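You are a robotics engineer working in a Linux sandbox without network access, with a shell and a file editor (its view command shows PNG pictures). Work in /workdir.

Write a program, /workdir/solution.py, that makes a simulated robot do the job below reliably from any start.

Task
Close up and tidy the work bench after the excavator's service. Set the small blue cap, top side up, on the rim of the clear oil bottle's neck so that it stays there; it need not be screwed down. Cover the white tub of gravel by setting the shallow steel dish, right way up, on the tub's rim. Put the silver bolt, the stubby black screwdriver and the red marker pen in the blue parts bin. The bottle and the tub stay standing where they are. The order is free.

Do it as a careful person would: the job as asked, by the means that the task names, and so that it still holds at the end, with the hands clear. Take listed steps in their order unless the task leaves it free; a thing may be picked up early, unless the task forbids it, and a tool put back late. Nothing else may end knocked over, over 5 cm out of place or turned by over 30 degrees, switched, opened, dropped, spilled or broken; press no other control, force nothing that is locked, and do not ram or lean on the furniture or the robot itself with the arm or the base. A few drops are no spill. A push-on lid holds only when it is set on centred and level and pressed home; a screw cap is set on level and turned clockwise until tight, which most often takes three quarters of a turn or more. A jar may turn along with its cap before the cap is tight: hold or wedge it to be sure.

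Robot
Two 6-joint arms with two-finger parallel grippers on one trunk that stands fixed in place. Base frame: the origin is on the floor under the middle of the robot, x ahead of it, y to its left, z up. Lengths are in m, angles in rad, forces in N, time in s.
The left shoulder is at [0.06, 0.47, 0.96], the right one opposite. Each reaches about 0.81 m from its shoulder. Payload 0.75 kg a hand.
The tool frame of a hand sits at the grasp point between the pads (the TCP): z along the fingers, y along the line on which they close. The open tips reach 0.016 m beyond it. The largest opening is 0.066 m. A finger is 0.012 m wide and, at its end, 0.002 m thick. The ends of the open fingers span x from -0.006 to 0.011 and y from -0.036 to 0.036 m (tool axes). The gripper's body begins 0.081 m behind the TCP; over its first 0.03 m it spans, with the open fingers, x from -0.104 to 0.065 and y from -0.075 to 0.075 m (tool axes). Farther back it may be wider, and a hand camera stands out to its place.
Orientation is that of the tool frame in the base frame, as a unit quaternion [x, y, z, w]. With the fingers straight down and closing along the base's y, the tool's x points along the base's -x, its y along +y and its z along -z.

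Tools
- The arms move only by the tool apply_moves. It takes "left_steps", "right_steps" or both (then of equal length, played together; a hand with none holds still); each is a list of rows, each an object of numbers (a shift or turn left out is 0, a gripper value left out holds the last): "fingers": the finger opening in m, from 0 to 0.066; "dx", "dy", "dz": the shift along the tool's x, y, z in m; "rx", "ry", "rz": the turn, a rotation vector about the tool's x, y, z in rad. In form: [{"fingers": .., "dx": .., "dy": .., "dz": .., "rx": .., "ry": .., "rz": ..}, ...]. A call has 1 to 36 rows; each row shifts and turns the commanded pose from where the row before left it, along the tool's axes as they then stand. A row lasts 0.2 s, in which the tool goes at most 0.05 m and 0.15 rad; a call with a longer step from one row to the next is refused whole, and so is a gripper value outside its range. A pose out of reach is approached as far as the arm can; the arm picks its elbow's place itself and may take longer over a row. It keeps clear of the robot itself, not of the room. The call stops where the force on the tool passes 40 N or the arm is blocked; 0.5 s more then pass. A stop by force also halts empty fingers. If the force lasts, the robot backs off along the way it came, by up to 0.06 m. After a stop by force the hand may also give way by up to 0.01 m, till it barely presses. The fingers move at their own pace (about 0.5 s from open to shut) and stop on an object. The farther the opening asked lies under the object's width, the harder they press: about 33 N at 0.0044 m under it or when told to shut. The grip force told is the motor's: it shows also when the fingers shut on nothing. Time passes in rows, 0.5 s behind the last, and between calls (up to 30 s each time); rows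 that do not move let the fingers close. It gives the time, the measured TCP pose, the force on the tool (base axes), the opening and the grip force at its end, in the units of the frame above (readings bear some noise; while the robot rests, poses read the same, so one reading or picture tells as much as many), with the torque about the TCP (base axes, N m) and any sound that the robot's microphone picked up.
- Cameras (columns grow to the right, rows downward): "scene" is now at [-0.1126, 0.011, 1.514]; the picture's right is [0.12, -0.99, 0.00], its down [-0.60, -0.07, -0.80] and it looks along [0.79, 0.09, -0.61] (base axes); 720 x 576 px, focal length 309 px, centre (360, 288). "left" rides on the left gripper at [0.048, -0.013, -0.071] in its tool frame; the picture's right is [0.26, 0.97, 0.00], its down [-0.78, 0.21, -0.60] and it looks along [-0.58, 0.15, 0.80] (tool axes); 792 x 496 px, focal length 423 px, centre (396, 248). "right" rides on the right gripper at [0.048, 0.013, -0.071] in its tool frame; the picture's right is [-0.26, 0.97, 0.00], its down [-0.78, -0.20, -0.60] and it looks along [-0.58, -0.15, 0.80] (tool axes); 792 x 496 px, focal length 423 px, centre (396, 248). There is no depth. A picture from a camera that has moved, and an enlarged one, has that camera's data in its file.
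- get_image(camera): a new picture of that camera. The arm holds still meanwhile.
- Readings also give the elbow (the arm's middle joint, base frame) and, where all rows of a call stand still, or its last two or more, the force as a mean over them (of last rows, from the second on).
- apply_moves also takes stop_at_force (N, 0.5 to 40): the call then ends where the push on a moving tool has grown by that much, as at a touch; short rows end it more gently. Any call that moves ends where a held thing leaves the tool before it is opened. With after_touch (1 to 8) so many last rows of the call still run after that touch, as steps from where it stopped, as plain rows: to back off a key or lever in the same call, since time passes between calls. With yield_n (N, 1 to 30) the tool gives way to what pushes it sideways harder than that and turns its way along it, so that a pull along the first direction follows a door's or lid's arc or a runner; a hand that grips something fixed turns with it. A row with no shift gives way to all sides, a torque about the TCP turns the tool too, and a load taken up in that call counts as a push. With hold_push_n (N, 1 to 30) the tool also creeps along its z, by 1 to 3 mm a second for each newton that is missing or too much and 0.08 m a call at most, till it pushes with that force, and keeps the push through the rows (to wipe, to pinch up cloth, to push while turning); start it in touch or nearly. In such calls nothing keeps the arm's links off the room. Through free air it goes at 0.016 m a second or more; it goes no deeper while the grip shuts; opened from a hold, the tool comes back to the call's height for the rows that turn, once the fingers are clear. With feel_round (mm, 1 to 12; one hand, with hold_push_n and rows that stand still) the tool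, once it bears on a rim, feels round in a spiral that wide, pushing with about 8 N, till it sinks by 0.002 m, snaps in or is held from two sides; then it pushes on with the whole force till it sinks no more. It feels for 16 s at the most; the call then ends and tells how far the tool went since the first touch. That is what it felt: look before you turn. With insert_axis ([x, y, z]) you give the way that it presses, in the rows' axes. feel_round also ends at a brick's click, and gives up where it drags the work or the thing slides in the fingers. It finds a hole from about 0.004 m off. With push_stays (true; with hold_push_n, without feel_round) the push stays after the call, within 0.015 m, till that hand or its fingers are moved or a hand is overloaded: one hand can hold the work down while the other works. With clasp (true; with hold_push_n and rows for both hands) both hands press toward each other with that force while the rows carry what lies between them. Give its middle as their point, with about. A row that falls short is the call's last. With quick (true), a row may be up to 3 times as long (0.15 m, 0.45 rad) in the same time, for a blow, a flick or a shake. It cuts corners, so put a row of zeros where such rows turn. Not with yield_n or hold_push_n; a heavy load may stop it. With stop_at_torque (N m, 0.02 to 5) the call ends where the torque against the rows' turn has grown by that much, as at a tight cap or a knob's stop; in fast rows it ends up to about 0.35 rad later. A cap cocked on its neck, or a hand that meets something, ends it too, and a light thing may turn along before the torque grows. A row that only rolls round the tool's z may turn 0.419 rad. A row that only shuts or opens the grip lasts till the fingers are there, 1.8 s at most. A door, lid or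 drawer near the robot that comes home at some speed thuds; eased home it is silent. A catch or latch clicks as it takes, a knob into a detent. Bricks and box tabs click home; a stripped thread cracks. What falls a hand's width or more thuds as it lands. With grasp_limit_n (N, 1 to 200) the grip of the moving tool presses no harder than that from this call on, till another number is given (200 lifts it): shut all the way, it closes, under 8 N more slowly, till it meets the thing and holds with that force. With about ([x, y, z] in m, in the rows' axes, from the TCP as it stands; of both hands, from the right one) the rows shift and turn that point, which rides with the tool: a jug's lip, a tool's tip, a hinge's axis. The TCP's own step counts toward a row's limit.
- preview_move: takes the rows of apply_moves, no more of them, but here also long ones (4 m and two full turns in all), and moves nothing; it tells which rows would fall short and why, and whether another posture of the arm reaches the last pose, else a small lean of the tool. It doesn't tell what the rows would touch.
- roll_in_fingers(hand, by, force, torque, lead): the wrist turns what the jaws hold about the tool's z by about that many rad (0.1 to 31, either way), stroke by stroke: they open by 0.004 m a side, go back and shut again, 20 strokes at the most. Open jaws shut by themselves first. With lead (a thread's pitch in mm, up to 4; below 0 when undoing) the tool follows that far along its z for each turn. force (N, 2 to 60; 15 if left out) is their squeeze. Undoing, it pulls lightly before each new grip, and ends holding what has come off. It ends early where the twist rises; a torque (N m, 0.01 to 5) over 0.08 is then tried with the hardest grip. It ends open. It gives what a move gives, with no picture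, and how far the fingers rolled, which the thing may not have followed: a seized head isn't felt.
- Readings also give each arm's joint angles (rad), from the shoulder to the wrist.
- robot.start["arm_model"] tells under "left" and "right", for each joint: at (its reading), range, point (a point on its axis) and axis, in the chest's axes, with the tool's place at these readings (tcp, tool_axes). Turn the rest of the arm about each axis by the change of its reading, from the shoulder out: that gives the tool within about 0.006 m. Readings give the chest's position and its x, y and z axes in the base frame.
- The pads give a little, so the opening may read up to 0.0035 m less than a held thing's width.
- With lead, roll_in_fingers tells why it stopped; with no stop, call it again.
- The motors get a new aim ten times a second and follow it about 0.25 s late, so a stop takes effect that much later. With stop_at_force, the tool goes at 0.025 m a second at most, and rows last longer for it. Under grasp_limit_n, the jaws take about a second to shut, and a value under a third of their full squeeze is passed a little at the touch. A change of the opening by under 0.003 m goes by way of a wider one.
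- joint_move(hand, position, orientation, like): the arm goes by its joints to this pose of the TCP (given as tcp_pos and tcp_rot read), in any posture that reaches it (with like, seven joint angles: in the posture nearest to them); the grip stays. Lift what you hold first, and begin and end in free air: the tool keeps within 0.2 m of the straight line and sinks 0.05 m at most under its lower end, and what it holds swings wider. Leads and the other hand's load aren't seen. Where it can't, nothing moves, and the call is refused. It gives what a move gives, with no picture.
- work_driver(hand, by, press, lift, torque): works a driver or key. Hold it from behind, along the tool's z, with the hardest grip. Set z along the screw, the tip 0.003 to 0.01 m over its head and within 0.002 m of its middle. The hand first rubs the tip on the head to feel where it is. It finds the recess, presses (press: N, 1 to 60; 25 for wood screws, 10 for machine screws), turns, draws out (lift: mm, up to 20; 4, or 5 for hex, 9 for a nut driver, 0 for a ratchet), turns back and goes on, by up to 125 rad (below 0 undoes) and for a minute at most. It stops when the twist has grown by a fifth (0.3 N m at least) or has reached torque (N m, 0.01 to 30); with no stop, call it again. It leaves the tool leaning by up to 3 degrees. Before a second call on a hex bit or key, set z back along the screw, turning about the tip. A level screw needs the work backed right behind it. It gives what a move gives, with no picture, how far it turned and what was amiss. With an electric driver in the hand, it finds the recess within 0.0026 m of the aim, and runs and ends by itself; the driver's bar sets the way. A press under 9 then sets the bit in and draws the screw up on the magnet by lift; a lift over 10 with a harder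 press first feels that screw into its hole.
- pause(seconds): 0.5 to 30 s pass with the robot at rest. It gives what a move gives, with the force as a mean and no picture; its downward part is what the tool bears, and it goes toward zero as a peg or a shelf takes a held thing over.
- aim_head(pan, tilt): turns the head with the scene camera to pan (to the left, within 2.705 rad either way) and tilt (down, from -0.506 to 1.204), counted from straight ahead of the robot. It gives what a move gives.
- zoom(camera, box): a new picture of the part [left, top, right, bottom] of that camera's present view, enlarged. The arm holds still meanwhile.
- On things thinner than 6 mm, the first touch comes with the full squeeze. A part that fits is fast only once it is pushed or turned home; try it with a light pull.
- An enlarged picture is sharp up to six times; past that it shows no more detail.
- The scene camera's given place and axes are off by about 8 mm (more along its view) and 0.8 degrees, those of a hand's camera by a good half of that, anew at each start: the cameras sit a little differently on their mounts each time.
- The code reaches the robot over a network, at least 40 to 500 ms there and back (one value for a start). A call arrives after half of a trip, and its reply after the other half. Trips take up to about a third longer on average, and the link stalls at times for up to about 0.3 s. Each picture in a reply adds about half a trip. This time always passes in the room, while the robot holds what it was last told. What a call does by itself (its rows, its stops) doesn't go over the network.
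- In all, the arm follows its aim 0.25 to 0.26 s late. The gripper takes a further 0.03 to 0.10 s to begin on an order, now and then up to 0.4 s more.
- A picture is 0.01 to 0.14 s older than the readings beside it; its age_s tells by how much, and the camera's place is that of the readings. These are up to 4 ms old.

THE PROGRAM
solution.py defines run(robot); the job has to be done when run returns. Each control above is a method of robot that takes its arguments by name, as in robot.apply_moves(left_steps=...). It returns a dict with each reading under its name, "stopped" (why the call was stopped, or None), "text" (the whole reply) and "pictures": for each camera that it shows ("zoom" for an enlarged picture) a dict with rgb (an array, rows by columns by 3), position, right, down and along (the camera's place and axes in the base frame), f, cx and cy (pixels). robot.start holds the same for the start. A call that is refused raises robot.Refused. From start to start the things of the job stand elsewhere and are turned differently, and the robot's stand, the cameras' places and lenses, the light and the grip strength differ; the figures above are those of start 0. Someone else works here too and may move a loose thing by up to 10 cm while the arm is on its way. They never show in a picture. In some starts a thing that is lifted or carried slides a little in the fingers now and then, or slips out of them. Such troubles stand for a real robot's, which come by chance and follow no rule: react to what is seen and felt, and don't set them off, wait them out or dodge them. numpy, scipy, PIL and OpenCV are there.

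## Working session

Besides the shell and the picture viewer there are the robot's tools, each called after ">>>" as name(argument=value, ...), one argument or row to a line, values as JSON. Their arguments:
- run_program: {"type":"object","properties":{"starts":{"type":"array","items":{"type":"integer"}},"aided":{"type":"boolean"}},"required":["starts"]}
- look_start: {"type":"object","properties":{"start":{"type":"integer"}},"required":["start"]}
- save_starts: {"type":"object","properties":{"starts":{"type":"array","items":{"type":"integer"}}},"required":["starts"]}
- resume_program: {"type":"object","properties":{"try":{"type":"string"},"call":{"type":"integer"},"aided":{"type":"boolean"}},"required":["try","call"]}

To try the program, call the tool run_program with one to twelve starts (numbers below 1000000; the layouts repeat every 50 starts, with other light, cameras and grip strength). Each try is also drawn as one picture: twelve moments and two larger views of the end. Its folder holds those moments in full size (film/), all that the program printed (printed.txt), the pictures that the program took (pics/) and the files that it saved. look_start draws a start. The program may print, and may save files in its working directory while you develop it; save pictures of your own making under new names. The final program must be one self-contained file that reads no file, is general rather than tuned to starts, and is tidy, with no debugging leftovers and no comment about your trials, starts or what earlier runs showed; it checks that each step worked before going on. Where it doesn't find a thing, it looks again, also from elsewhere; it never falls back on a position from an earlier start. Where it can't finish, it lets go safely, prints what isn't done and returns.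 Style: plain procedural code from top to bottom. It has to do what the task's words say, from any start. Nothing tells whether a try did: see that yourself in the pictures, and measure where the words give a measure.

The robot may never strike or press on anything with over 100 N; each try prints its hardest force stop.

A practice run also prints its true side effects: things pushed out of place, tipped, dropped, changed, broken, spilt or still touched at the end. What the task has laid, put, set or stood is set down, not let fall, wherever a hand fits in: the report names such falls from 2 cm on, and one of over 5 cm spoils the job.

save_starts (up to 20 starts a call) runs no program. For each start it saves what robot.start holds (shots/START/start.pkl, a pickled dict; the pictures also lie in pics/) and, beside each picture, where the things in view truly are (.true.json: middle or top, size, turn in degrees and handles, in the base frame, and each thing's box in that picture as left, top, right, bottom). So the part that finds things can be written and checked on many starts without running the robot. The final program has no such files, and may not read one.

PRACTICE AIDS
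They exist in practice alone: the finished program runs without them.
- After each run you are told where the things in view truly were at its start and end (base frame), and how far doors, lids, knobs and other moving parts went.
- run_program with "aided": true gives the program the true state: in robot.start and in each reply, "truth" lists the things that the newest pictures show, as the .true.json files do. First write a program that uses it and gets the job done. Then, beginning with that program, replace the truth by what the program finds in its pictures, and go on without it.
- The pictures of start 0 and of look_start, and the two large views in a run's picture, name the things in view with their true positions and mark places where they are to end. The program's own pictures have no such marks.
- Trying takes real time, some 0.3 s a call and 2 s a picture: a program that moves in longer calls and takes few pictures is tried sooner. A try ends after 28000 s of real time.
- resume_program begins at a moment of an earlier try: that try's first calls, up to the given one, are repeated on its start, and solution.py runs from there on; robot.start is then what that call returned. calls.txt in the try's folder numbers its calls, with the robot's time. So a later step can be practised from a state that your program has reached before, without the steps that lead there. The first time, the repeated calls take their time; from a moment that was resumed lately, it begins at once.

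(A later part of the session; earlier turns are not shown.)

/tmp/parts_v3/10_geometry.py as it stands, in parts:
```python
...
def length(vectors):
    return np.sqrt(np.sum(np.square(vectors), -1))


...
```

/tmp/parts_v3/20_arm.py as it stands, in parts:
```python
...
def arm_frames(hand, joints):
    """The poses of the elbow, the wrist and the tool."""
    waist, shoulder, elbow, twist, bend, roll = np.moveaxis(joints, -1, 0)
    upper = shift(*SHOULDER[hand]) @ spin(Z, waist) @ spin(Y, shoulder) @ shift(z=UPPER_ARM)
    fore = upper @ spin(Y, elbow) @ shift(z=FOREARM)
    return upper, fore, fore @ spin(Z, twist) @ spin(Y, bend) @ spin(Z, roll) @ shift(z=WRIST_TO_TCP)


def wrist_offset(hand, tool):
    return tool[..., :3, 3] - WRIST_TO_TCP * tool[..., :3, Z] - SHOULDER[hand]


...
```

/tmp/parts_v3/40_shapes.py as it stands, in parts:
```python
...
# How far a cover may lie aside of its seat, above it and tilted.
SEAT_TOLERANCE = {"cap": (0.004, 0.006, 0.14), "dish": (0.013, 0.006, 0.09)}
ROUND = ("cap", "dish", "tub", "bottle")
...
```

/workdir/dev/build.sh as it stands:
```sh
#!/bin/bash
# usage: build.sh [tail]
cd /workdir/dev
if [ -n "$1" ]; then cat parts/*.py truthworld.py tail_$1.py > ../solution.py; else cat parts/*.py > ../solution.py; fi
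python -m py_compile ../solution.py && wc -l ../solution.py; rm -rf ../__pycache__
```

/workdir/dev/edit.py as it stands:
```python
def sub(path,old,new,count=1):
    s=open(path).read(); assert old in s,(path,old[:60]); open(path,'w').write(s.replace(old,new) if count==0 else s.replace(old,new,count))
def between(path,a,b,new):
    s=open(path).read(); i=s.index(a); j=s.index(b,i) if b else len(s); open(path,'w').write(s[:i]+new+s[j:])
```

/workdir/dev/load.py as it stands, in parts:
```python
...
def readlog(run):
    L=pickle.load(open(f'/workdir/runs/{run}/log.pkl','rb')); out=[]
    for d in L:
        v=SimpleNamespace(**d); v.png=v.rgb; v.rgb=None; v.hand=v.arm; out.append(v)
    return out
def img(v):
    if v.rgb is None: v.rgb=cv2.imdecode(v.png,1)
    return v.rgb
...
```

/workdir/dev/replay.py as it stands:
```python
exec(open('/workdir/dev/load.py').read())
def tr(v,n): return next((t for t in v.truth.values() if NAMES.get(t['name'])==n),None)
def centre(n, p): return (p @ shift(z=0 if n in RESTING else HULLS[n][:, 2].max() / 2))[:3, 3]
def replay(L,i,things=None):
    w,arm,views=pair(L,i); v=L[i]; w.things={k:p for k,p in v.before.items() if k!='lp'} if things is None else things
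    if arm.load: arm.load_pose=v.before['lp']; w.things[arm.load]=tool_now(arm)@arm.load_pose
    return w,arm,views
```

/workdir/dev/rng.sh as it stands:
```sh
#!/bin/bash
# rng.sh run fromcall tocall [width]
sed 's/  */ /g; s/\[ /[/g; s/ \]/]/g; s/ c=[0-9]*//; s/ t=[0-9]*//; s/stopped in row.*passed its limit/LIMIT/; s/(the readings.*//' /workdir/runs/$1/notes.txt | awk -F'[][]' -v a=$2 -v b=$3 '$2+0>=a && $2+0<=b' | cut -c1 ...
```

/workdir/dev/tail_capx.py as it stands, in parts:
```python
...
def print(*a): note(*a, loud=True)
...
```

```bash
cd /workdir/dev; ./rng.sh 025_start61 102 149 170 | grep -v settle; cat > /tmp/a.py <<'E'
exec(open('/workdir/dev/replay.py').read())
np.set_printoptions(precision=3)
for run,idx in (('025_start56',(67,69,71)),('025_start61',(103,105,107,109,111))):
    L=readlog(run)
    for i in idx:
        v=L[i]; a=SimpleNamespace(hand=v.hand,**v.arms[v.hand]); T=arm_frames(a.hand,a.joints)[2]
        print(run,i,a.joints,'reach %.3f'%length(wrist_offset(a.hand,T)),'lean %.0f'%np.degrees(np.arccos(-T[2,2])))
ims=[cv2.resize(img(L[i]),(528,330)) for i in (19,33,35,105,109,111)]
cv2.imwrite('/tmp/m.png',np.vstack([np.hstack(ims[:3]),np.hstack(ims[3:])])[...,::-1])
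E
python /tmp/a.py
```

```text
[102] fingers 29.0 -> 29.0
[130] stock set() {'marker': False, 'screwdriver': False, 'bolt': False, 'dish': False, 'cap': False}
[130] PLAN marker left bin g0 cost 2.41 worst 0.93 lean 10.00
[131] fingers 29.0 -> 29.0
[134] look 45 tcp [454. 412. 1026.] gap 29.0 | marker 0.15/0.4 0.32/1.0 moved 0.3mm 0d err [6.7 -2.5 0.] z 909 tilt 179 
[137] look 47 tcp [455. 413. 947.] gap 29.0 | marker 0.20/0.5 0.32/0.9 moved 0.0mm 0d err [6.7 -2.5 0.] z 909 tilt 179 
[140] look 49 tcp [454. 413. 922.] gap 29.0 | marker 0.19/0.6 0.16/0.7 moved 0.4mm 0d err [7.1 -2.4 0.] z 909 tilt 179 
[142] fingers 0.0 -> 19.5
[145] look 51 tcp [453. 413. 943.] gap 19.4 | bin 0.00/0.0 0.45/1.0 moved 0.0mm 0d err [4.3 -3.7 0.5] z 962 tilt 0 | marker 0.15/0.3 0.12/0.8 moved 0.7mm 1d err [7.6 -2.1
[149] look 53 tcp [533. 182. 1051.] gap 19.4 | bin 0.06/0.2 0.28/0.6 moved 0.8mm 0d err [5. -3.2 0.5] z 962 tilt 0 | marker 0.17/0.3 0.04/0.3 moved 1.8mm 2d err [5. -2.6 
025_start56 67 [-0.902  0.977  0.417  0.206  1.125  2.167] reach 0.593 lean 37
025_start56 69 [-0.887  0.729  0.898  0.257  0.715  2.128] reach 0.546 lean 47
025_start56 71 [-0.903  0.946  0.465  0.2    1.111  2.149] reach 0.590 lean 37
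025_start61 103 [0.698 1.046 0.601 0.342 0.865 2.147] reach 0.579 lean 40
025_start61 105 [0.697 1.062 0.539 0.327 0.921 2.175] reach 0.584 lean 39
025_start61 107 [0.701 1.026 0.643 0.327 0.846 2.184] reach 0.575 lean 40
025_start61 109 [ 0.744  0.601  0.915 -0.746  1.058 -2.637] reach 0.543 lean 52
025_start61 111 [ 0.681  0.765  0.807 -0.497  1.165 -2.809] reach 0.557 lean 36
```

View /tmp/m.png

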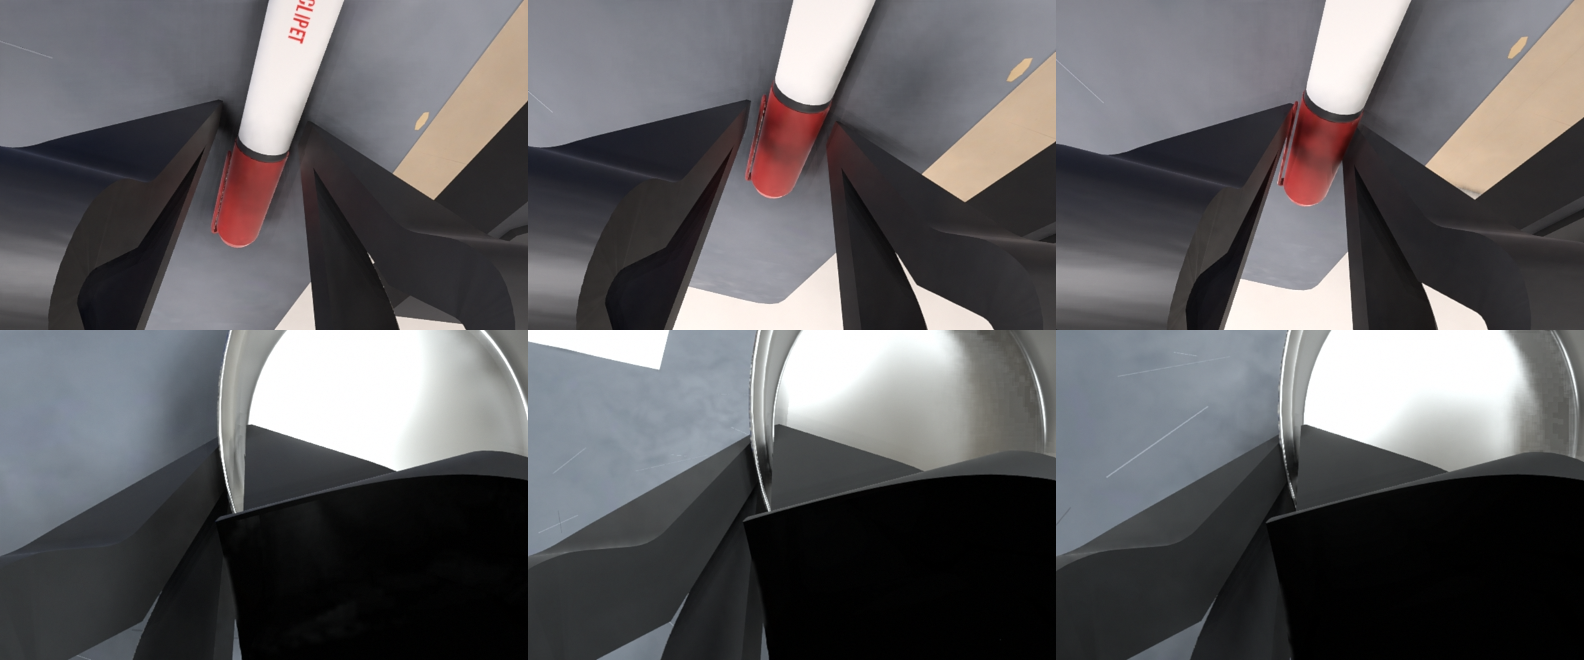

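```bash
cd /workdir/dev; python - <<'E'
import sys; sys.path.insert(0,'.')
from edit import *
sub('parts/40_shapes.py','"dish": (0.013, 0.006, 0.09)','"dish": (0.009, 0.006, 0.09)')
E
./build.sh log
```

```text
1537 ../solution.py
```

>>> run_program(
  starts=[53,68,70,72,73,74,75,76,77,81,82,83],
  aided=true,
)

```text
start 53: the program ran to its end; ended at 464 s after 230 calls; force stops 0; side effects: none; picture: runs/026_start53/film.png
truly, at the start (base frame, m): lid middle [0.44, -0.4, 0.908], turned -90.0 degrees; bottle of hydraulic oil middle [0.532, -0.3, 0.994], turned 35.0 degrees; steel parts dish middle [0.52, 0.06, 0.921], turned -90.0 degrees; tub of model gravel middle [0.493, -0.106, 0.943], turned -25.0 degrees; marker pen middle [0.428, 0.427, 0.909], turned -103.0 degrees; parts bin middle [0.388, 0.248, 0.962], turned 94.0 degrees; stubby screwdriver middle [0.365, 0.046, 0.916], turned 59.0 degrees; bolt middle [0.304, -0.029, 0.909], turned 178.0 degrees; kitchen scale tare button middle [0.534, 0.455, 0.919], slid to -0.0 (shut 0.0, open 0.002); kitchen scale middle [0.62, 0.51, 0.909], turned -90.0 degrees; left bench drawer middle [0.418, 0.315, 0.789], slid to 0.0 (shut 0.0, open 0.34); right bench drawer middle [0.418, -0.27, 0.789], slid to 0.0 (shut 0.0, open 0.34)
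truly, at the end (base frame, m): lid middle [0.532, -0.3, 1.086], turned -9.0 degrees; bottle of hydraulic oil middle [0.532, -0.3, 0.994], turned 35.0 degrees; steel parts dish middle [0.495, -0.106, 0.996], turned -76.0 degrees; tub of model gravel middle [0.493, -0.106, 0.943], turned -25.0 degrees; marker pen middle [0.382, 0.249, 0.913], turned -70.0 degrees; parts bin middle [0.388, 0.248, 0.962], turned 94.0 degrees; stubby screwdriver middle [0.438, 0.251, 0.92], turned -80.0 degrees; bolt middle [0.349, 0.221, 0.912], turned 95.0 degrees; kitchen scale tare button middle [0.534, 0.455, 0.919], slid to -0.0 (shut 0.0, open 0.002); kitchen scale middle [0.62, 0.51, 0.909], turned -90.0 degrees; left bench drawer middle [0.418, 0.315, 0.789], slid to 0.0 (shut 0.0, open 0.34); right bench drawer middle [0.418, -0.27, 0.789], slid to 0.0 (shut 0.0, open 0.34)
truly, parts that move: kitchen scale tare button slides from 0 (shut) to 2 (open) mm: -0 at the start, -0 to -0 on the way, -0 at the end; left bench drawer slides from 0 (shut) to 340 (open) mm: 0 at the start, 0 to 0 on the way, 0 at the end; right bench drawer slides from 0 (shut) to 340 (open) mm: 0 at the start, 0 to 0 on the way, 0 at the end; charger start key slides from 0 (shut) to 2 (open) mm: -0 at the start, -0 to -0 on the way, -0 at the end; oil flow dial turns from -120 (shut) to 120 (open) degrees: 0 at the start, 0 to 0 on the way, 0 at the end; transmitter power switch slides from -12 (shut) to 0 (open) mm: -0 at the start, -0 to -0 on the way, -0 at the end; left stick turns from 0 (shut) to 25 (open) degrees: 0 at the start, 0 to 0 on the way, 0 at the end; right stick turns from 0 (shut) to 25 (open) degrees: 0 at the start, 0 to 0 on the way, 0 at the end
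[110 t=241 c=84] Setback: the bolt has to be gripped in another way.
[124 t=270 c=94] Setback: the bolt is not in the fingers.
[230 t=463 c=146] end: real 1151 views 96

start 68: the program ran to its end; ended at 419 s after 197 calls; force stops 0; side effects: none; picture: runs/026_start68/film.png
truly, at the start (base frame, m): lid middle [0.44, -0.3, 0.908], turned -90.0 degrees; bottle of hydraulic oil middle [0.397, -0.121, 0.994], turned 89.0 degrees; steel parts dish middle [0.543, 0.154, 0.921], turned 6.0 degrees; tub of model gravel middle [0.458, -0.004, 0.943], turned 179.0 degrees; marker pen middle [0.318, 0.573, 0.909], turned -140.0 degrees; parts bin middle [0.457, 0.388, 0.962], turned -103.0 degrees; stubby screwdriver middle [0.312, 0.196, 0.916], turned -78.0 degrees; bolt middle [0.394, 0.117, 0.909], turned 41.0 degrees
truly, at the end (base frame, m): lid middle [0.397, -0.121, 1.086], turned -128.0 degrees; bottle of hydraulic oil middle [0.397, -0.121, 0.994], turned 89.0 degrees; steel parts dish middle [0.459, -0.004, 0.996], turned -32.0 degrees; tub of model gravel middle [0.458, -0.004, 0.943], turned 179.0 degrees; marker pen middle [0.439, 0.392, 0.913], turned -102.0 degrees; parts bin middle [0.457, 0.388, 0.962], turned -103.0 degrees; stubby screwdriver middle [0.493, 0.385, 0.92], turned -103.0 degrees; left bench drawer middle [0.418, 0.415, 0.789], slid to 0.0 (shut 0.0, open 0.34); kitchen scale middle [0.62, 0.61, 0.909], turned -90.0 degrees
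truly, parts that move: left bench drawer slides from 0 (shut) to 340 (open) mm: 0 at the start, 0 to 0 on the way, 0 at the end; kitchen scale tare button slides from 0 (shut) to 2 (open) mm: -0 at the start, -0 to -0 on the way, -0 at the end; right bench drawer slides from 0 (shut) to 340 (open) mm: 0 at the start, 0 to 0 on the way, 0 at the end; oil flow dial turns from -120 (shut) to 120 (open) degrees: 0 at the start, 0 to 0 on the way, 0 at the end; transmitter power switch slides from -12 (shut) to 0 (open) mm: -0 at the start, -0 to -0 on the way, -0 at the end; right stick turns from 0 (shut) to 25 (open) degrees: 0 at the start, 0 to 0 on the way, 0 at the end; right stick sideways turns from 0 (shut) to 25 (open) degrees: -0 at the start, -0 to -0 on the way, -0 at the end; right track lever turns from 0 (shut) to 25 (open) degrees: 0 at the start, 0 to 0 on the way, 0 at the end
[197 t=416 c=119] end: real 1002 views 90

start 70: the program ran to its end; ended at 454 s after 200 calls; force stops 0; side effects: none; picture: runs/026_start70/film.png
truly, at the start (base frame, m): lid middle [0.44, -0.4, 0.908], turned -90.0 degrees; bottle of hydraulic oil middle [0.311, -0.164, 0.994], turned -169.0 degrees; steel parts dish middle [0.548, 0.055, 0.921], turned -92.0 degrees; tub of model gravel middle [0.483, -0.199, 0.943], turned 114.0 degrees; marker pen middle [0.435, 0.514, 0.909], turned 57.0 degrees; parts bin middle [0.463, 0.275, 0.962], turned 76.0 degrees; stubby screwdriver middle [0.296, -0.022, 0.916], turned -136.0 degrees; bolt middle [0.392, 0.014, 0.909], turned 50.0 degrees; kitchen scale tare button middle [0.534, 0.455, 0.919], slid to -0.0 (shut 0.0, open 0.002); kitchen scale middle [0.62, 0.51, 0.909], turned -90.0 degrees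; left bench drawer middle [0.418, 0.315, 0.789], slid to 0.0 (shut 0.0, open 0.34); right bench drawer middle [0.418, -0.27, 0.789], slid to 0.0 (shut 0.0, open 0.34)
truly, at the end (base frame, m): lid middle [0.311, -0.164, 1.086], turned 125.0 degrees; bottle of hydraulic oil middle [0.311, -0.164, 0.994], turned -169.0 degrees; steel parts dish middle [0.485, -0.199, 0.996], turned -58.0 degrees; tub of model gravel middle [0.483, -0.199, 0.943], turned 114.0 degrees; marker pen middle [0.472, 0.274, 0.913], turned 101.0 degrees; parts bin middle [0.463, 0.275, 0.962], turned 76.0 degrees; stubby screwdriver middle [0.427, 0.281, 0.92], turned 78.0 degrees; bolt middle [0.518, 0.287, 0.913], turned -105.0 degrees; kitchen scale middle [0.62, 0.51, 0.909], turned -90.0 degrees; left bench drawer middle [0.418, 0.315, 0.789], slid to 0.0 (shut 0.0, open 0.34); right bench drawer middle [0.418, -0.27, 0.789], slid to 0.0 (shut 0.0, open 0.34)
truly, parts that move: kitchen scale tare button slides from 0 (shut) to 2 (open) mm: -0 at the start, -0 to -0 on the way, -0 at the end; left bench drawer slides from 0 (shut) to 340 (open) mm: 0 at the start, 0 to 0 on the way, 0 at the end; right bench drawer slides from 0 (shut) to 340 (open) mm: 0 at the start, 0 to 0 on the way, 0 at the end; charger start key slides from 0 (shut) to 2 (open) mm: -0 at the start, -0 to -0 on the way, -0 at the end; oil flow dial turns from -120 (shut) to 120 (open) degrees: 0 at the start, 0 to 0 on the way, 0 at the end; transmitter power switch slides from -12 (shut) to 0 (open) mm: -0 at the start, -0 to -0 on the way, -0 at the end; left stick turns from 0 (shut) to 25 (open) degrees: 0 at the start, 0 to 0 on the way, 0 at the end; right stick turns from 0 (shut) to 25 (open) degrees: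 0 at the start, 0 to 0 on the way, 0 at the end
[200 t=452 c=131] end: real 1097 views 92

start 72: the program ran to its end; ended at 384 s after 200 calls; force stops 0; side effects: none; picture: runs/026_start72/film.png
truly, at the start (base frame, m): lid middle [0.54, -0.4, 0.908], turned -90.0 degrees; bottle of hydraulic oil middle [0.637, -0.272, 0.994], turned -92.0 degrees; steel parts dish middle [0.629, -0.055, 0.921], turned -10.0 degrees; tub of model gravel middle [0.401, -0.137, 0.943], turned 169.0 degrees; marker pen middle [0.372, 0.478, 0.909], turned -78.0 degrees; parts bin middle [0.535, 0.281, 0.962], turned -94.0 degrees; stubby screwdriver middle [0.402, 0.116, 0.916], turned -74.0 degrees; bolt middle [0.477, 0.108, 0.909], turned 90.0 degrees; kitchen scale tare button middle [0.634, 0.455, 0.919], slid to -0.0 (shut 0.0, open 0.002)
truly, at the end (base frame, m): lid middle [0.637, -0.272, 1.086], turned -44.0 degrees; bottle of hydraulic oil middle [0.637, -0.272, 0.994], turned -92.0 degrees; steel parts dish middle [0.406, -0.14, 0.996], turned -68.0 degrees; tub of model gravel middle [0.401, -0.137, 0.943], turned 169.0 degrees; marker pen middle [0.512, 0.284, 0.913], turned 107.0 degrees; parts bin middle [0.535, 0.281, 0.962], turned -93.0 degrees; stubby screwdriver middle [0.57, 0.287, 0.92], turned -93.0 degrees; bolt middle [0.474, 0.258, 0.913], turned 83.0 degrees
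truly, parts that move: kitchen scale tare button slides from 0 (shut) to 2 (open) mm: -0 at the start, -0 to -0 on the way, -0 at the end; left bench drawer slides from 0 (shut) to 340 (open) mm: 0 at the start, 0 to 0 on the way, 0 at the end; charger start key slides from 0 (shut) to 2 (open) mm: -0 at the start, -0 to -0 on the way, -0 at the end; right bench drawer slides from 0 (shut) to 340 (open) mm: 0 at the start, 0 to 0 on the way, 0 at the end; oil flow dial turns from -120 (shut) to 120 (open) degrees: 0 at the start, 0 to 0 on the way, 0 at the end; transmitter power switch slides from -12 (shut) to 0 (open) mm: -0 at the start, -0 to -0 on the way, -0 at the end; right stick sideways turns from 0 (shut) to 25 (open) degrees: -0 at the start, -0 to -0 on the way, -0 at the end; left stick turns from 0 (shut) to 25 (open) degrees: 0 at the start, 0 to 0 on the way, 0 at the end
[200 t=383 c=116] end: real 940 views 90

start 73: the program ran to its end; ended at 425 s after 207 calls; force stops 1, the hardest at 40 N; side effects: none; picture: runs/026_start73/film.png
truly, at the start (base frame, m): lid middle [0.54, -0.35, 0.908], turned -90.0 degrees; bottle of hydraulic oil middle [0.562, -0.236, 0.994], turned 161.0 degrees; steel parts dish middle [0.615, 0.114, 0.921], turned -22.0 degrees; tub of model gravel middle [0.549, -0.078, 0.943], turned 27.0 degrees; marker pen middle [0.499, 0.546, 0.909], turned 173.0 degrees; parts bin middle [0.584, 0.34, 0.962], turned 82.0 degrees; stubby screwdriver middle [0.422, 0.153, 0.916], turned 176.0 degrees; bolt middle [0.4, 0.072, 0.909], turned -79.0 degrees; kitchen scale tare button middle [0.634, 0.505, 0.919], slid to -0.0 (shut 0.0, open 0.002); left bench drawer middle [0.518, 0.365, 0.789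], slid to 0.0 (shut 0.0, open 0.34)
truly, at the end (base frame, m): lid middle [0.562, -0.236, 1.086], turned -142.0 degrees; bottle of hydraulic oil middle [0.562, -0.236, 0.994], turned 161.0 degrees; steel parts dish middle [0.552, -0.078, 0.996], turned -71.0 degrees; tub of model gravel middle [0.548, -0.077, 0.943], turned 27.0 degrees; parts bin middle [0.584, 0.34, 0.962], turned 82.0 degrees; stubby screwdriver middle [0.638, 0.334, 0.92], turned -101.0 degrees; left bench drawer middle [0.518, 0.365, 0.789], slid to 0.0 (shut 0.0, open 0.34)
truly, parts that move: kitchen scale tare button slides from 0 (shut) to 2 (open) mm: -0 at the start, -0 to -0 on the way, -0 at the end; left bench drawer slides from 0 (shut) to 340 (open) mm: 0 at the start, 0 to 0 on the way, 0 at the end; right bench drawer slides from 0 (shut) to 340 (open) mm: 0 at the start, 0 to 0 on the way, 0 at the end; charger start key slides from 0 (shut) to 2 (open) mm: -0 at the start, -0 to -0 on the way, -0 at the end; oil flow dial turns from -120 (shut) to 120 (open) degrees: 0 at the start, 0 to 0 on the way, 0 at the end; transmitter power switch slides from -12 (shut) to 0 (open) mm: -0 at the start, -0 to -0 on the way, -0 at the end; right stick turns from 0 (shut) to 25 (open) degrees: 0 at the start, 0 to 0 on the way, 0 at the end; right stick sideways turns from 0 (shut) to 25 (open) degrees: -0 at the start, -0 to -0 on the way, -0 at the end
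[153 t=320 c=107] Setback: the left arm was stopped: stopped in row 6 (left hand): the force on the tool passed its limit at 40 N (the readings are from after the stop); the commanded pose is now the measured one.
[207 t=424 c=127] end: real 1063 views 94

start 74: the program ran to its end; ended at 388 s after 205 calls; force stops 0; side effects: none; picture: runs/026_start74/film.png
truly, at the start (base frame, m): lid middle [0.49, -0.45, 0.908], turned -90.0 degrees; bottle of hydraulic oil middle [0.568, -0.29, 0.994], turned 27.0 degrees; steel parts dish middle [0.57, 0.01, 0.921], turned -90.0 degrees; tub of model gravel middle [0.435, -0.173, 0.943], turned 175.0 degrees; marker pen middle [0.366, 0.447, 0.909], turned 99.0 degrees; parts bin middle [0.51, 0.21, 0.962], turned -90.0 degrees; stubby screwdriver middle [0.337, 0.143, 0.916], turned 104.0 degrees; bolt middle [0.32, 0.028, 0.909], turned 67.0 degrees; kitchen scale tare button middle [0.584, 0.405, 0.919], slid to -0.0 (shut 0.0, open 0.002); right bench drawer middle [0.468, -0.32, 0.789], slid to 0.0 (shut 0.0, open 0.34); kitchen scale middle [0.67, 0.46, 0.909], turned -90.0 degrees
truly, at the end (base frame, m): lid middle [0.568, -0.29, 1.086], turned -9.0 degrees; bottle of hydraulic oil middle [0.568, -0.29, 0.994], turned 27.0 degrees; steel parts dish middle [0.436, -0.175, 0.996], turned -90.0 degrees; tub of model gravel middle [0.435, -0.173, 0.943], turned 175.0 degrees; marker pen middle [0.512, 0.211, 0.913], turned 113.0 degrees; parts bin middle [0.51, 0.21, 0.962], turned -90.0 degrees; stubby screwdriver middle [0.455, 0.217, 0.92], turned 90.0 degrees; bolt middle [0.538, 0.238, 0.913], turned -85.0 degrees; right bench drawer middle [0.468, -0.32, 0.789], slid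 to 0.0 (shut 0.0, open 0.34)
truly, parts that move: kitchen scale tare button slides from 0 (shut) to 2 (open) mm: -0 at the start, -0 to -0 on the way, -0 at the end; right bench drawer slides from 0 (shut) to 340 (open) mm: 0 at the start, 0 to 0 on the way, 0 at the end; left bench drawer slides from 0 (shut) to 340 (open) mm: 0 at the start, 0 to 0 on the way, 0 at the end; charger start key slides from 0 (shut) to 2 (open) mm: -0 at the start, -0 to -0 on the way, -0 at the end; oil flow dial turns from -120 (shut) to 120 (open) degrees: 0 at the start, 0 to 0 on the way, 0 at the end; right stick turns from 0 (shut) to 25 (open) degrees: 0 at the start, 0 to 0 on the way, 0 at the end; right stick sideways turns from 0 (shut) to 25 (open) degrees: -0 at the start, -0 to -0 on the way, -0 at the end; left stick turns from 0 (shut) to 25 (open) degrees: 0 at the start, 0 to 0 on the way, 0 at the end
[205 t=388 c=128] end: real 972 views 92

start 75: the program ran to its end; ended at 629 s after 272 calls; force stops 0; side effects: none; picture: runs/026_start75/film.png
truly, at the start (base frame, m): lid middle [0.54, -0.4, 0.908], turned -90.0 degrees; bottle of hydraulic oil middle [0.473, -0.257, 0.994], turned 169.0 degrees; steel parts dish middle [0.645, 0.069, 0.921], turned -176.0 degrees; tub of model gravel middle [0.591, -0.223, 0.943], turned -6.0 degrees; marker pen middle [0.417, 0.486, 0.909], turned -123.0 degrees; parts bin middle [0.53, 0.292, 0.962], turned -96.0 degrees; stubby screwdriver middle [0.505, 0.085, 0.916], turned -139.0 degrees; bolt middle [0.371, -0.006, 0.909], turned 130.0 degrees; kitchen scale tare button middle [0.634, 0.455, 0.919], slid to -0.0 (shut 0.0, open 0.002)
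truly, at the end (base frame, m): lid middle [0.473, -0.257, 1.086], turned -104.0 degrees; bottle of hydraulic oil middle [0.473, -0.257, 0.994], turned 169.0 degrees; steel parts dish middle [0.595, -0.222, 0.996], turned -171.0 degrees; tub of model gravel middle [0.591, -0.223, 0.943], turned -6.0 degrees; marker pen middle [0.509, 0.293, 0.913], turned -75.0 degrees; parts bin middle [0.53, 0.292, 0.962], turned -96.0 degrees; stubby screwdriver middle [0.569, 0.293, 0.92], turned -100.0 degrees
truly, parts that move: kitchen scale tare button slides from 0 (shut) to 2 (open) mm: -0 at the start, -0 to -0 on the way, -0 at the end; left bench drawer slides from 0 (shut) to 340 (open) mm: 0 at the start, 0 to 0 on the way, 0 at the end; charger start key slides from 0 (shut) to 2 (open) mm: -0 at the start, -0 to -0 on the way, -0 at the end; right bench drawer slides from 0 (shut) to 340 (open) mm: 0 at the start, 0 to 0 on the way, 0 at the end; right stick sideways turns from 0 (shut) to 25 (open) degrees: -0 at the start, -0 to -0 on the way, -0 at the end; left stick turns from 0 (shut) to 25 (open) degrees: 0 at the start, 0 to 0 on the way, 0 at the end; left stick sideways turns from 0 (shut) to 25 (open) degrees: -0 at the start, -0 to -0 on the way, -0 at the end; oil flow dial turns from -120 (shut) to 120 (open) degrees: 0 at the start, 0 to 0 on the way, 0 at the end
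[229 t=530 c=130] Setback: the cap did not stay where it was put.
[272 t=625 c=142] end: real 1338 views 114

start 76: the program ran to its end; ended at 552 s after 271 calls; force stops 0; side effects: none; picture: runs/026_start76/film.png
truly, at the start (base frame, m): lid middle [0.44, -0.6, 0.908], turned -90.0 degrees; bottle of hydraulic oil middle [0.393, -0.452, 0.994], turned 112.0 degrees; steel parts dish middle [0.508, -0.15, 0.921], turned 92.0 degrees; tub of model gravel middle [0.33, -0.3, 0.943], turned -26.0 degrees; marker pen middle [0.41, 0.33, 0.909], turned 149.0 degrees; parts bin middle [0.361, 0.12, 0.962], turned 40.0 degrees; stubby screwdriver middle [0.308, -0.067, 0.916], turned 3.0 degrees; bolt middle [0.312, -0.159, 0.909], turned -35.0 degrees; kitchen scale tare button middle [0.534, 0.255, 0.919], slid to -0.0 (shut 0.0, open 0.002); kitchen scale middle [0.62, 0.31, 0.909], turned -90.0 degrees
truly, at the end (base frame, m): lid middle [0.393, -0.452, 1.086], turned -39.0 degrees; bottle of hydraulic oil middle [0.393, -0.452, 0.994], turned 112.0 degrees; steel parts dish middle [0.331, -0.301, 0.996], turned -96.0 degrees; tub of model gravel middle [0.33, -0.3, 0.943], turned -26.0 degrees; marker pen middle [0.368, 0.107, 0.913], turned -121.0 degrees; parts bin middle [0.361, 0.12, 0.962], turned 40.0 degrees; stubby screwdriver middle [0.322, 0.149, 0.92], turned -137.0 degrees; bolt middle [0.42, 0.09, 0.913], turned 28.0 degrees; right bench drawer middle [0.418, -0.47, 0.789], slid to 0.0 (shut 0.0, open 0.34); kitchen scale tare button middle [0.534, 0.255, 0.919], slid to -0.0 (shut 0.0, open 0.002); kitchen scale middle [0.62, 0.31, 0.909], turned -90.0 degrees
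truly, parts that move: kitchen scale tare button slides from 0 (shut) to 2 (open) mm: -0 at the start, -0 to -0 on the way, -0 at the end; right bench drawer slides from 0 (shut) to 340 (open) mm: 0 at the start, 0 to 0 on the way, 0 at the end; charger start key slides from 0 (shut) to 2 (open) mm: -0 at the start, -0 to -0 on the way, -0 at the end; left bench drawer slides from 0 (shut) to 340 (open) mm: 0 at the start, 0 to 0 on the way, 0 at the end; oil flow dial turns from -120 (shut) to 120 (open) degrees: 0 at the start, 0 to 0 on the way, 0 at the end; transmitter power switch slides from -12 (shut) to 0 (open) mm: -0 at the start, -0 to -0 on the way, -0 at the end; right stick turns from 0 (shut) to 25 (open) degrees: 0 at the start, 0 to 0 on the way, 0 at the end; right stick sideways turns from 0 (shut) to 25 (open) degrees: -0 at the start, -0 to -0 on the way, -0 at the end
[172 t=387 c=152] Setback: the right arm was stopped: stopped in row 9 (right hand): the held thing left the tool; the commanded pose is now the measured one.
[271 t=551 c=190] end: real 1369 views 112

start 77: the program ran to its end; ended at 519 s after 249 calls; force stops 1, the hardest at 40 N; side effects: none; picture: runs/026_start77/film.png
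truly, at the start (base frame, m): lid middle [0.54, -0.4, 0.908], turned -90.0 degrees; bottle of hydraulic oil middle [0.487, -0.28, 0.994], turned -47.0 degrees; steel parts dish middle [0.62, 0.06, 0.921], turned -90.0 degrees; tub of model gravel middle [0.603, -0.145, 0.943], turned -100.0 degrees; marker pen middle [0.513, 0.451, 0.909], turned 171.0 degrees; parts bin middle [0.478, 0.274, 0.962], turned 117.0 degrees; stubby screwdriver middle [0.481, 0.117, 0.916], turned -1.0 degrees; bolt middle [0.465, 0.051, 0.909], turned 111.0 degrees; kitchen scale tare button middle [0.634, 0.455, 0.919], slid to -0.0 (shut 0.0, open 0.002)
truly, at the end (base frame, m): lid middle [0.487, -0.28, 1.086], turned -153.0 degrees; bottle of hydraulic oil middle [0.487, -0.28, 0.994], turned -47.0 degrees; steel parts dish middle [0.604, -0.146, 0.996], turned -152.0 degrees; tub of model gravel middle [0.603, -0.145, 0.943], turned -100.0 degrees; marker pen middle [0.494, 0.284, 0.914], turned -28.0 degrees; parts bin middle [0.478, 0.274, 0.962], turned 116.0 degrees; bolt middle [0.521, 0.328, 0.913], turned -68.0 degrees
truly, parts that move: kitchen scale tare button slides from 0 (shut) to 2 (open) mm: -0 at the start, -0 to -0 on the way, -0 at the end; left bench drawer slides from 0 (shut) to 340 (open) mm: 0 at the start, 0 to 0 on the way, 0 at the end; charger start key slides from 0 (shut) to 2 (open) mm: -0 at the start, -0 to -0 on the way, -0 at the end; right bench drawer slides from 0 (shut) to 340 (open) mm: 0 at the start, 0 to 0 on the way, 0 at the end; oil flow dial turns from -120 (shut) to 120 (open) degrees: 0 at the start, 0 to 0 on the way, 0 at the end; transmitter power switch slides from -12 (shut) to 0 (open) mm: -0 at the start, -0 to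 -0 on the way, -0 at the end; right stick turns from 0 (shut) to 25 (open) degrees: 0 at the start, 0 to 0 on the way, 0 at the end; right stick sideways turns from 0 (shut) to 25 (open) degrees: -0 at the start, -0 to -0 on the way, -0 at the end
[138 t=305 c=97] Setback: the right arm was stopped: stopped in row 1 (right hand): the force on the tool passed its limit at 40 N (the readings are from after the stop); the commanded pose is now the measured one.
[249 t=519 c=166] end: real 1207 views 104

start 81: the program ran to its end; ended at 414 s after 194 calls; force stops 0; side effects: none; picture: runs/026_start81/film.png
truly, at the start (base frame, m): lid middle [0.49, -0.35, 0.908], turned -90.0 degrees; bottle of hydraulic oil middle [0.412, -0.234, 0.994], turned 1.0 degrees; steel parts dish middle [0.558, 0.11, 0.921], turned -160.0 degrees; tub of model gravel middle [0.491, -0.087, 0.943], turned -73.0 degrees; marker pen middle [0.356, 0.545, 0.909], turned 26.0 degrees; parts bin middle [0.435, 0.365, 0.962], turned 100.0 degrees; stubby screwdriver middle [0.378, 0.166, 0.916], turned 81.0 degrees; bolt middle [0.394, 0.056, 0.909], turned 158.0 degrees; kitchen scale tare button middle [0.584, 0.505, 0.919], slid to -0.0 (shut 0.0, open 0.002); left bench drawer middle [0.468, 0.365, 0.789], slid to 0.0 (shut 0.0, open 0.34)
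truly, at the end (base frame, m): lid middle [0.412, -0.234, 1.086], turned -122.0 degrees; bottle of hydraulic oil middle [0.412, -0.234, 0.994], turned 1.0 degrees; steel parts dish middle [0.493, -0.088, 0.996], turned 158.0 degrees; tub of model gravel middle [0.491, -0.087, 0.943], turned -73.0 degrees; marker pen middle [0.428, 0.365, 0.913], turned 82.0 degrees; parts bin middle [0.435, 0.365, 0.962], turned 100.0 degrees; stubby screwdriver middle [0.484, 0.373, 0.92], turned 99.0 degrees; left bench drawer middle [0.468, 0.365, 0.789], slid to 0.0 (shut 0.0, open 0.34)
truly, parts that move: kitchen scale tare button slides from 0 (shut) to 2 (open) mm: -0 at the start, -0 to -0 on the way, -0 at the end; left bench drawer slides from 0 (shut) to 340 (open) mm: 0 at the start, 0 to 0 on the way, 0 at the end; charger start key slides from 0 (shut) to 2 (open) mm: -0 at the start, -0 to -0 on the way, -0 at the end; right bench drawer slides from 0 (shut) to 340 (open) mm: 0 at the start, 0 to 0 on the way, 0 at the end; oil flow dial turns from -120 (shut) to 120 (open) degrees: 0 at the start, 0 to 0 on the way, 0 at the end; transmitter power switch slides from -12 (shut) to 0 (open) mm: -0 at the start, -0 to -0 on the way, -0 at the end; right stick turns from 0 (shut) to 25 (open) degrees: 0 at the start, 0 to 0 on the way, 0 at the end; right stick sideways turns from 0 (shut) to 25 (open) degrees: -0 at the start, -0 to -0 on the way, -0 at the end
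[194 t=411 c=112] end: real 937 views 88

start 82: the program ran to its end; ended at 501 s after 235 calls; force stops 0; side effects: none; picture: runs/026_start82/film.png
truly, at the start (base frame, m): lid middle [0.59, -0.4, 0.908], turned -90.0 degrees; bottle of hydraulic oil middle [0.489, -0.346, 0.994], turned 156.0 degrees; steel parts dish middle [0.68, 0.07, 0.921], turned 76.0 degrees; tub of model gravel middle [0.542, -0.146, 0.943], turned -1.0 degrees; marker pen middle [0.52, 0.47, 0.909], turned -16.0 degrees; parts bin middle [0.521, 0.301, 0.962], turned 69.0 degrees; stubby screwdriver middle [0.426, 0.097, 0.916], turned -101.0 degrees; bolt middle [0.482, -0.013, 0.909], turned 43.0 degrees
truly, at the end (base frame, m): lid middle [0.489, -0.346, 1.086], turned 161.0 degrees; bottle of hydraulic oil middle [0.489, -0.346, 0.994], turned 157.0 degrees; steel parts dish middle [0.543, -0.147, 0.996], turned 27.0 degrees; tub of model gravel middle [0.542, -0.146, 0.943], turned -1.0 degrees; marker pen middle [0.516, 0.302, 0.913], turned -111.0 degrees; parts bin middle [0.521, 0.301, 0.962], turned 69.0 degrees; stubby screwdriver middle [0.568, 0.284, 0.92], turned -112.0 degrees
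truly, parts that move: kitchen scale tare button slides from 0 (shut) to 2 (open) mm: -0 at the start, -0 to -0 on the way, -0 at the end; left bench drawer slides from 0 (shut) to 340 (open) mm: 0 at the start, 0 to 0 on the way, 0 at the end; charger start key slides from 0 (shut) to 2 (open) mm: -0 at the start, -0 to -0 on the way, -0 at the end; right bench drawer slides from 0 (shut) to 340 (open) mm: 0 at the start, 0 to 0 on the way, 0 at the end; oil flow dial turns from -120 (shut) to 120 (open) degrees: 0 at the start, 0 to 0 on the way, 0 at the end; right stick turns from 0 (shut) to 25 (open) degrees: 0 at the start, 0 to 0 on the way, 0 at the end; right stick sideways turns from 0 (shut) to 25 (open) degrees: -0 at the start, -0 to -0 on the way, -0 at the end; left stick sideways turns from 0 (shut) to 25 (open) degrees: -0 at the start, -0 to -0 on the way, -0 at the end
[235 t=500 c=151] end: real 1159 views 104

start 83: the program ran to its end; ended at 574 s after 245 calls; force stops 5, the hardest at 40 N; side effects: none; picture: runs/026_start83/film.png
truly, at the start (base frame, m): lid middle [0.54, -0.4, 0.908], turned -90.0 degrees; bottle of hydraulic oil middle [0.495, -0.218, 0.994], turned 172.0 degrees; steel parts dish middle [0.62, 0.06, 0.921], turned -90.0 degrees; tub of model gravel middle [0.54, -0.1, 0.943], turned -90.0 degrees; marker pen middle [0.489, 0.442, 0.909], turned -124.0 degrees; parts bin middle [0.624, 0.252, 0.962], turned 91.0 degrees; stubby screwdriver middle [0.482, 0.1, 0.916], turned -112.0 degrees; bolt middle [0.438, -0.067, 0.909], turned -136.0 degrees; kitchen scale tare button middle [0.634, 0.455, 0.919], slid to -0.0 (shut 0.0, open 0.002)
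truly, at the end (base frame, m): lid middle [0.495, -0.218, 1.086], turned -118.0 degrees; bottle of hydraulic oil middle [0.495, -0.218, 0.994], turned 172.0 degrees; steel parts dish middle [0.544, -0.097, 0.996], turned -132.0 degrees; tub of model gravel middle [0.539, -0.097, 0.943], turned -89.0 degrees; parts bin middle [0.624, 0.252, 0.962], turned 91.0 degrees; stubby screwdriver middle [0.674, 0.246, 0.92], turned -107.0 degrees
truly, parts that move: kitchen scale tare button slides from 0 (shut) to 2 (open) mm: -0 at the start, -0 to -0 on the way, -0 at the end; left bench drawer slides from 0 (shut) to 340 (open) mm: 0 at the start, 0 to 0 on the way, 0 at the end; charger start key slides from 0 (shut) to 2 (open) mm: -0 at the start, -0 to -0 on the way, -0 at the end; right bench drawer slides from 0 (shut) to 340 (open) mm: 0 at the start, 0 to 0 on the way, 0 at the end; oil flow dial turns from -120 (shut) to 120 (open) degrees: 0 at the start, 0 to 0 on the way, 0 at the end; right stick sideways turns from 0 (shut) to 25 (open) degrees: -0 at the start, -0 to -0 on the way, -0 at the end; left stick sideways turns from 0 (shut) to 25 (open) degrees: -0 at the start, -0 to -0 on the way, -0 at the end; transmitter power switch slides from -12 (shut) to 0 (open) mm: -0 at the start, -0 to -0 on the way, -0 at the end
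[148 t=377 c=176] Setback: the left arm was stopped: stopped in row 6 (left hand): the force on the tool passed its limit at 40 N (the readings are from after the stop); the commanded pose is now the measured one.
[149 t=379 c=177] Setback: the left arm was stopped: stopped in row 6 (left hand): the force on the tool passed its limit at 40 N (the readings are from after the stop); the commanded pose is now the measured one.
[153 t=389 c=178] Setback: the left arm was stopped: stopped in row 3 (left hand): the force on the tool passed its limit at 40 N (the readings are from after the stop); the commanded pose is now the measured one.
[154 t=390 c=178] Setback: the left arm was stopped: stopped in row 5 (left hand): the force on the tool passed its limit at 40 N (the readings are from after the stop); the commanded pose is now the measured one.
[188 t=455 c=198] Setback: the left arm was stopped: stopped in row 6 (left hand): the force on the tool passed its limit at 40 N (the readings are from after the stop); the commanded pose is now the measured one.
[245 t=571 c=217] end: real 1426 views 112
```

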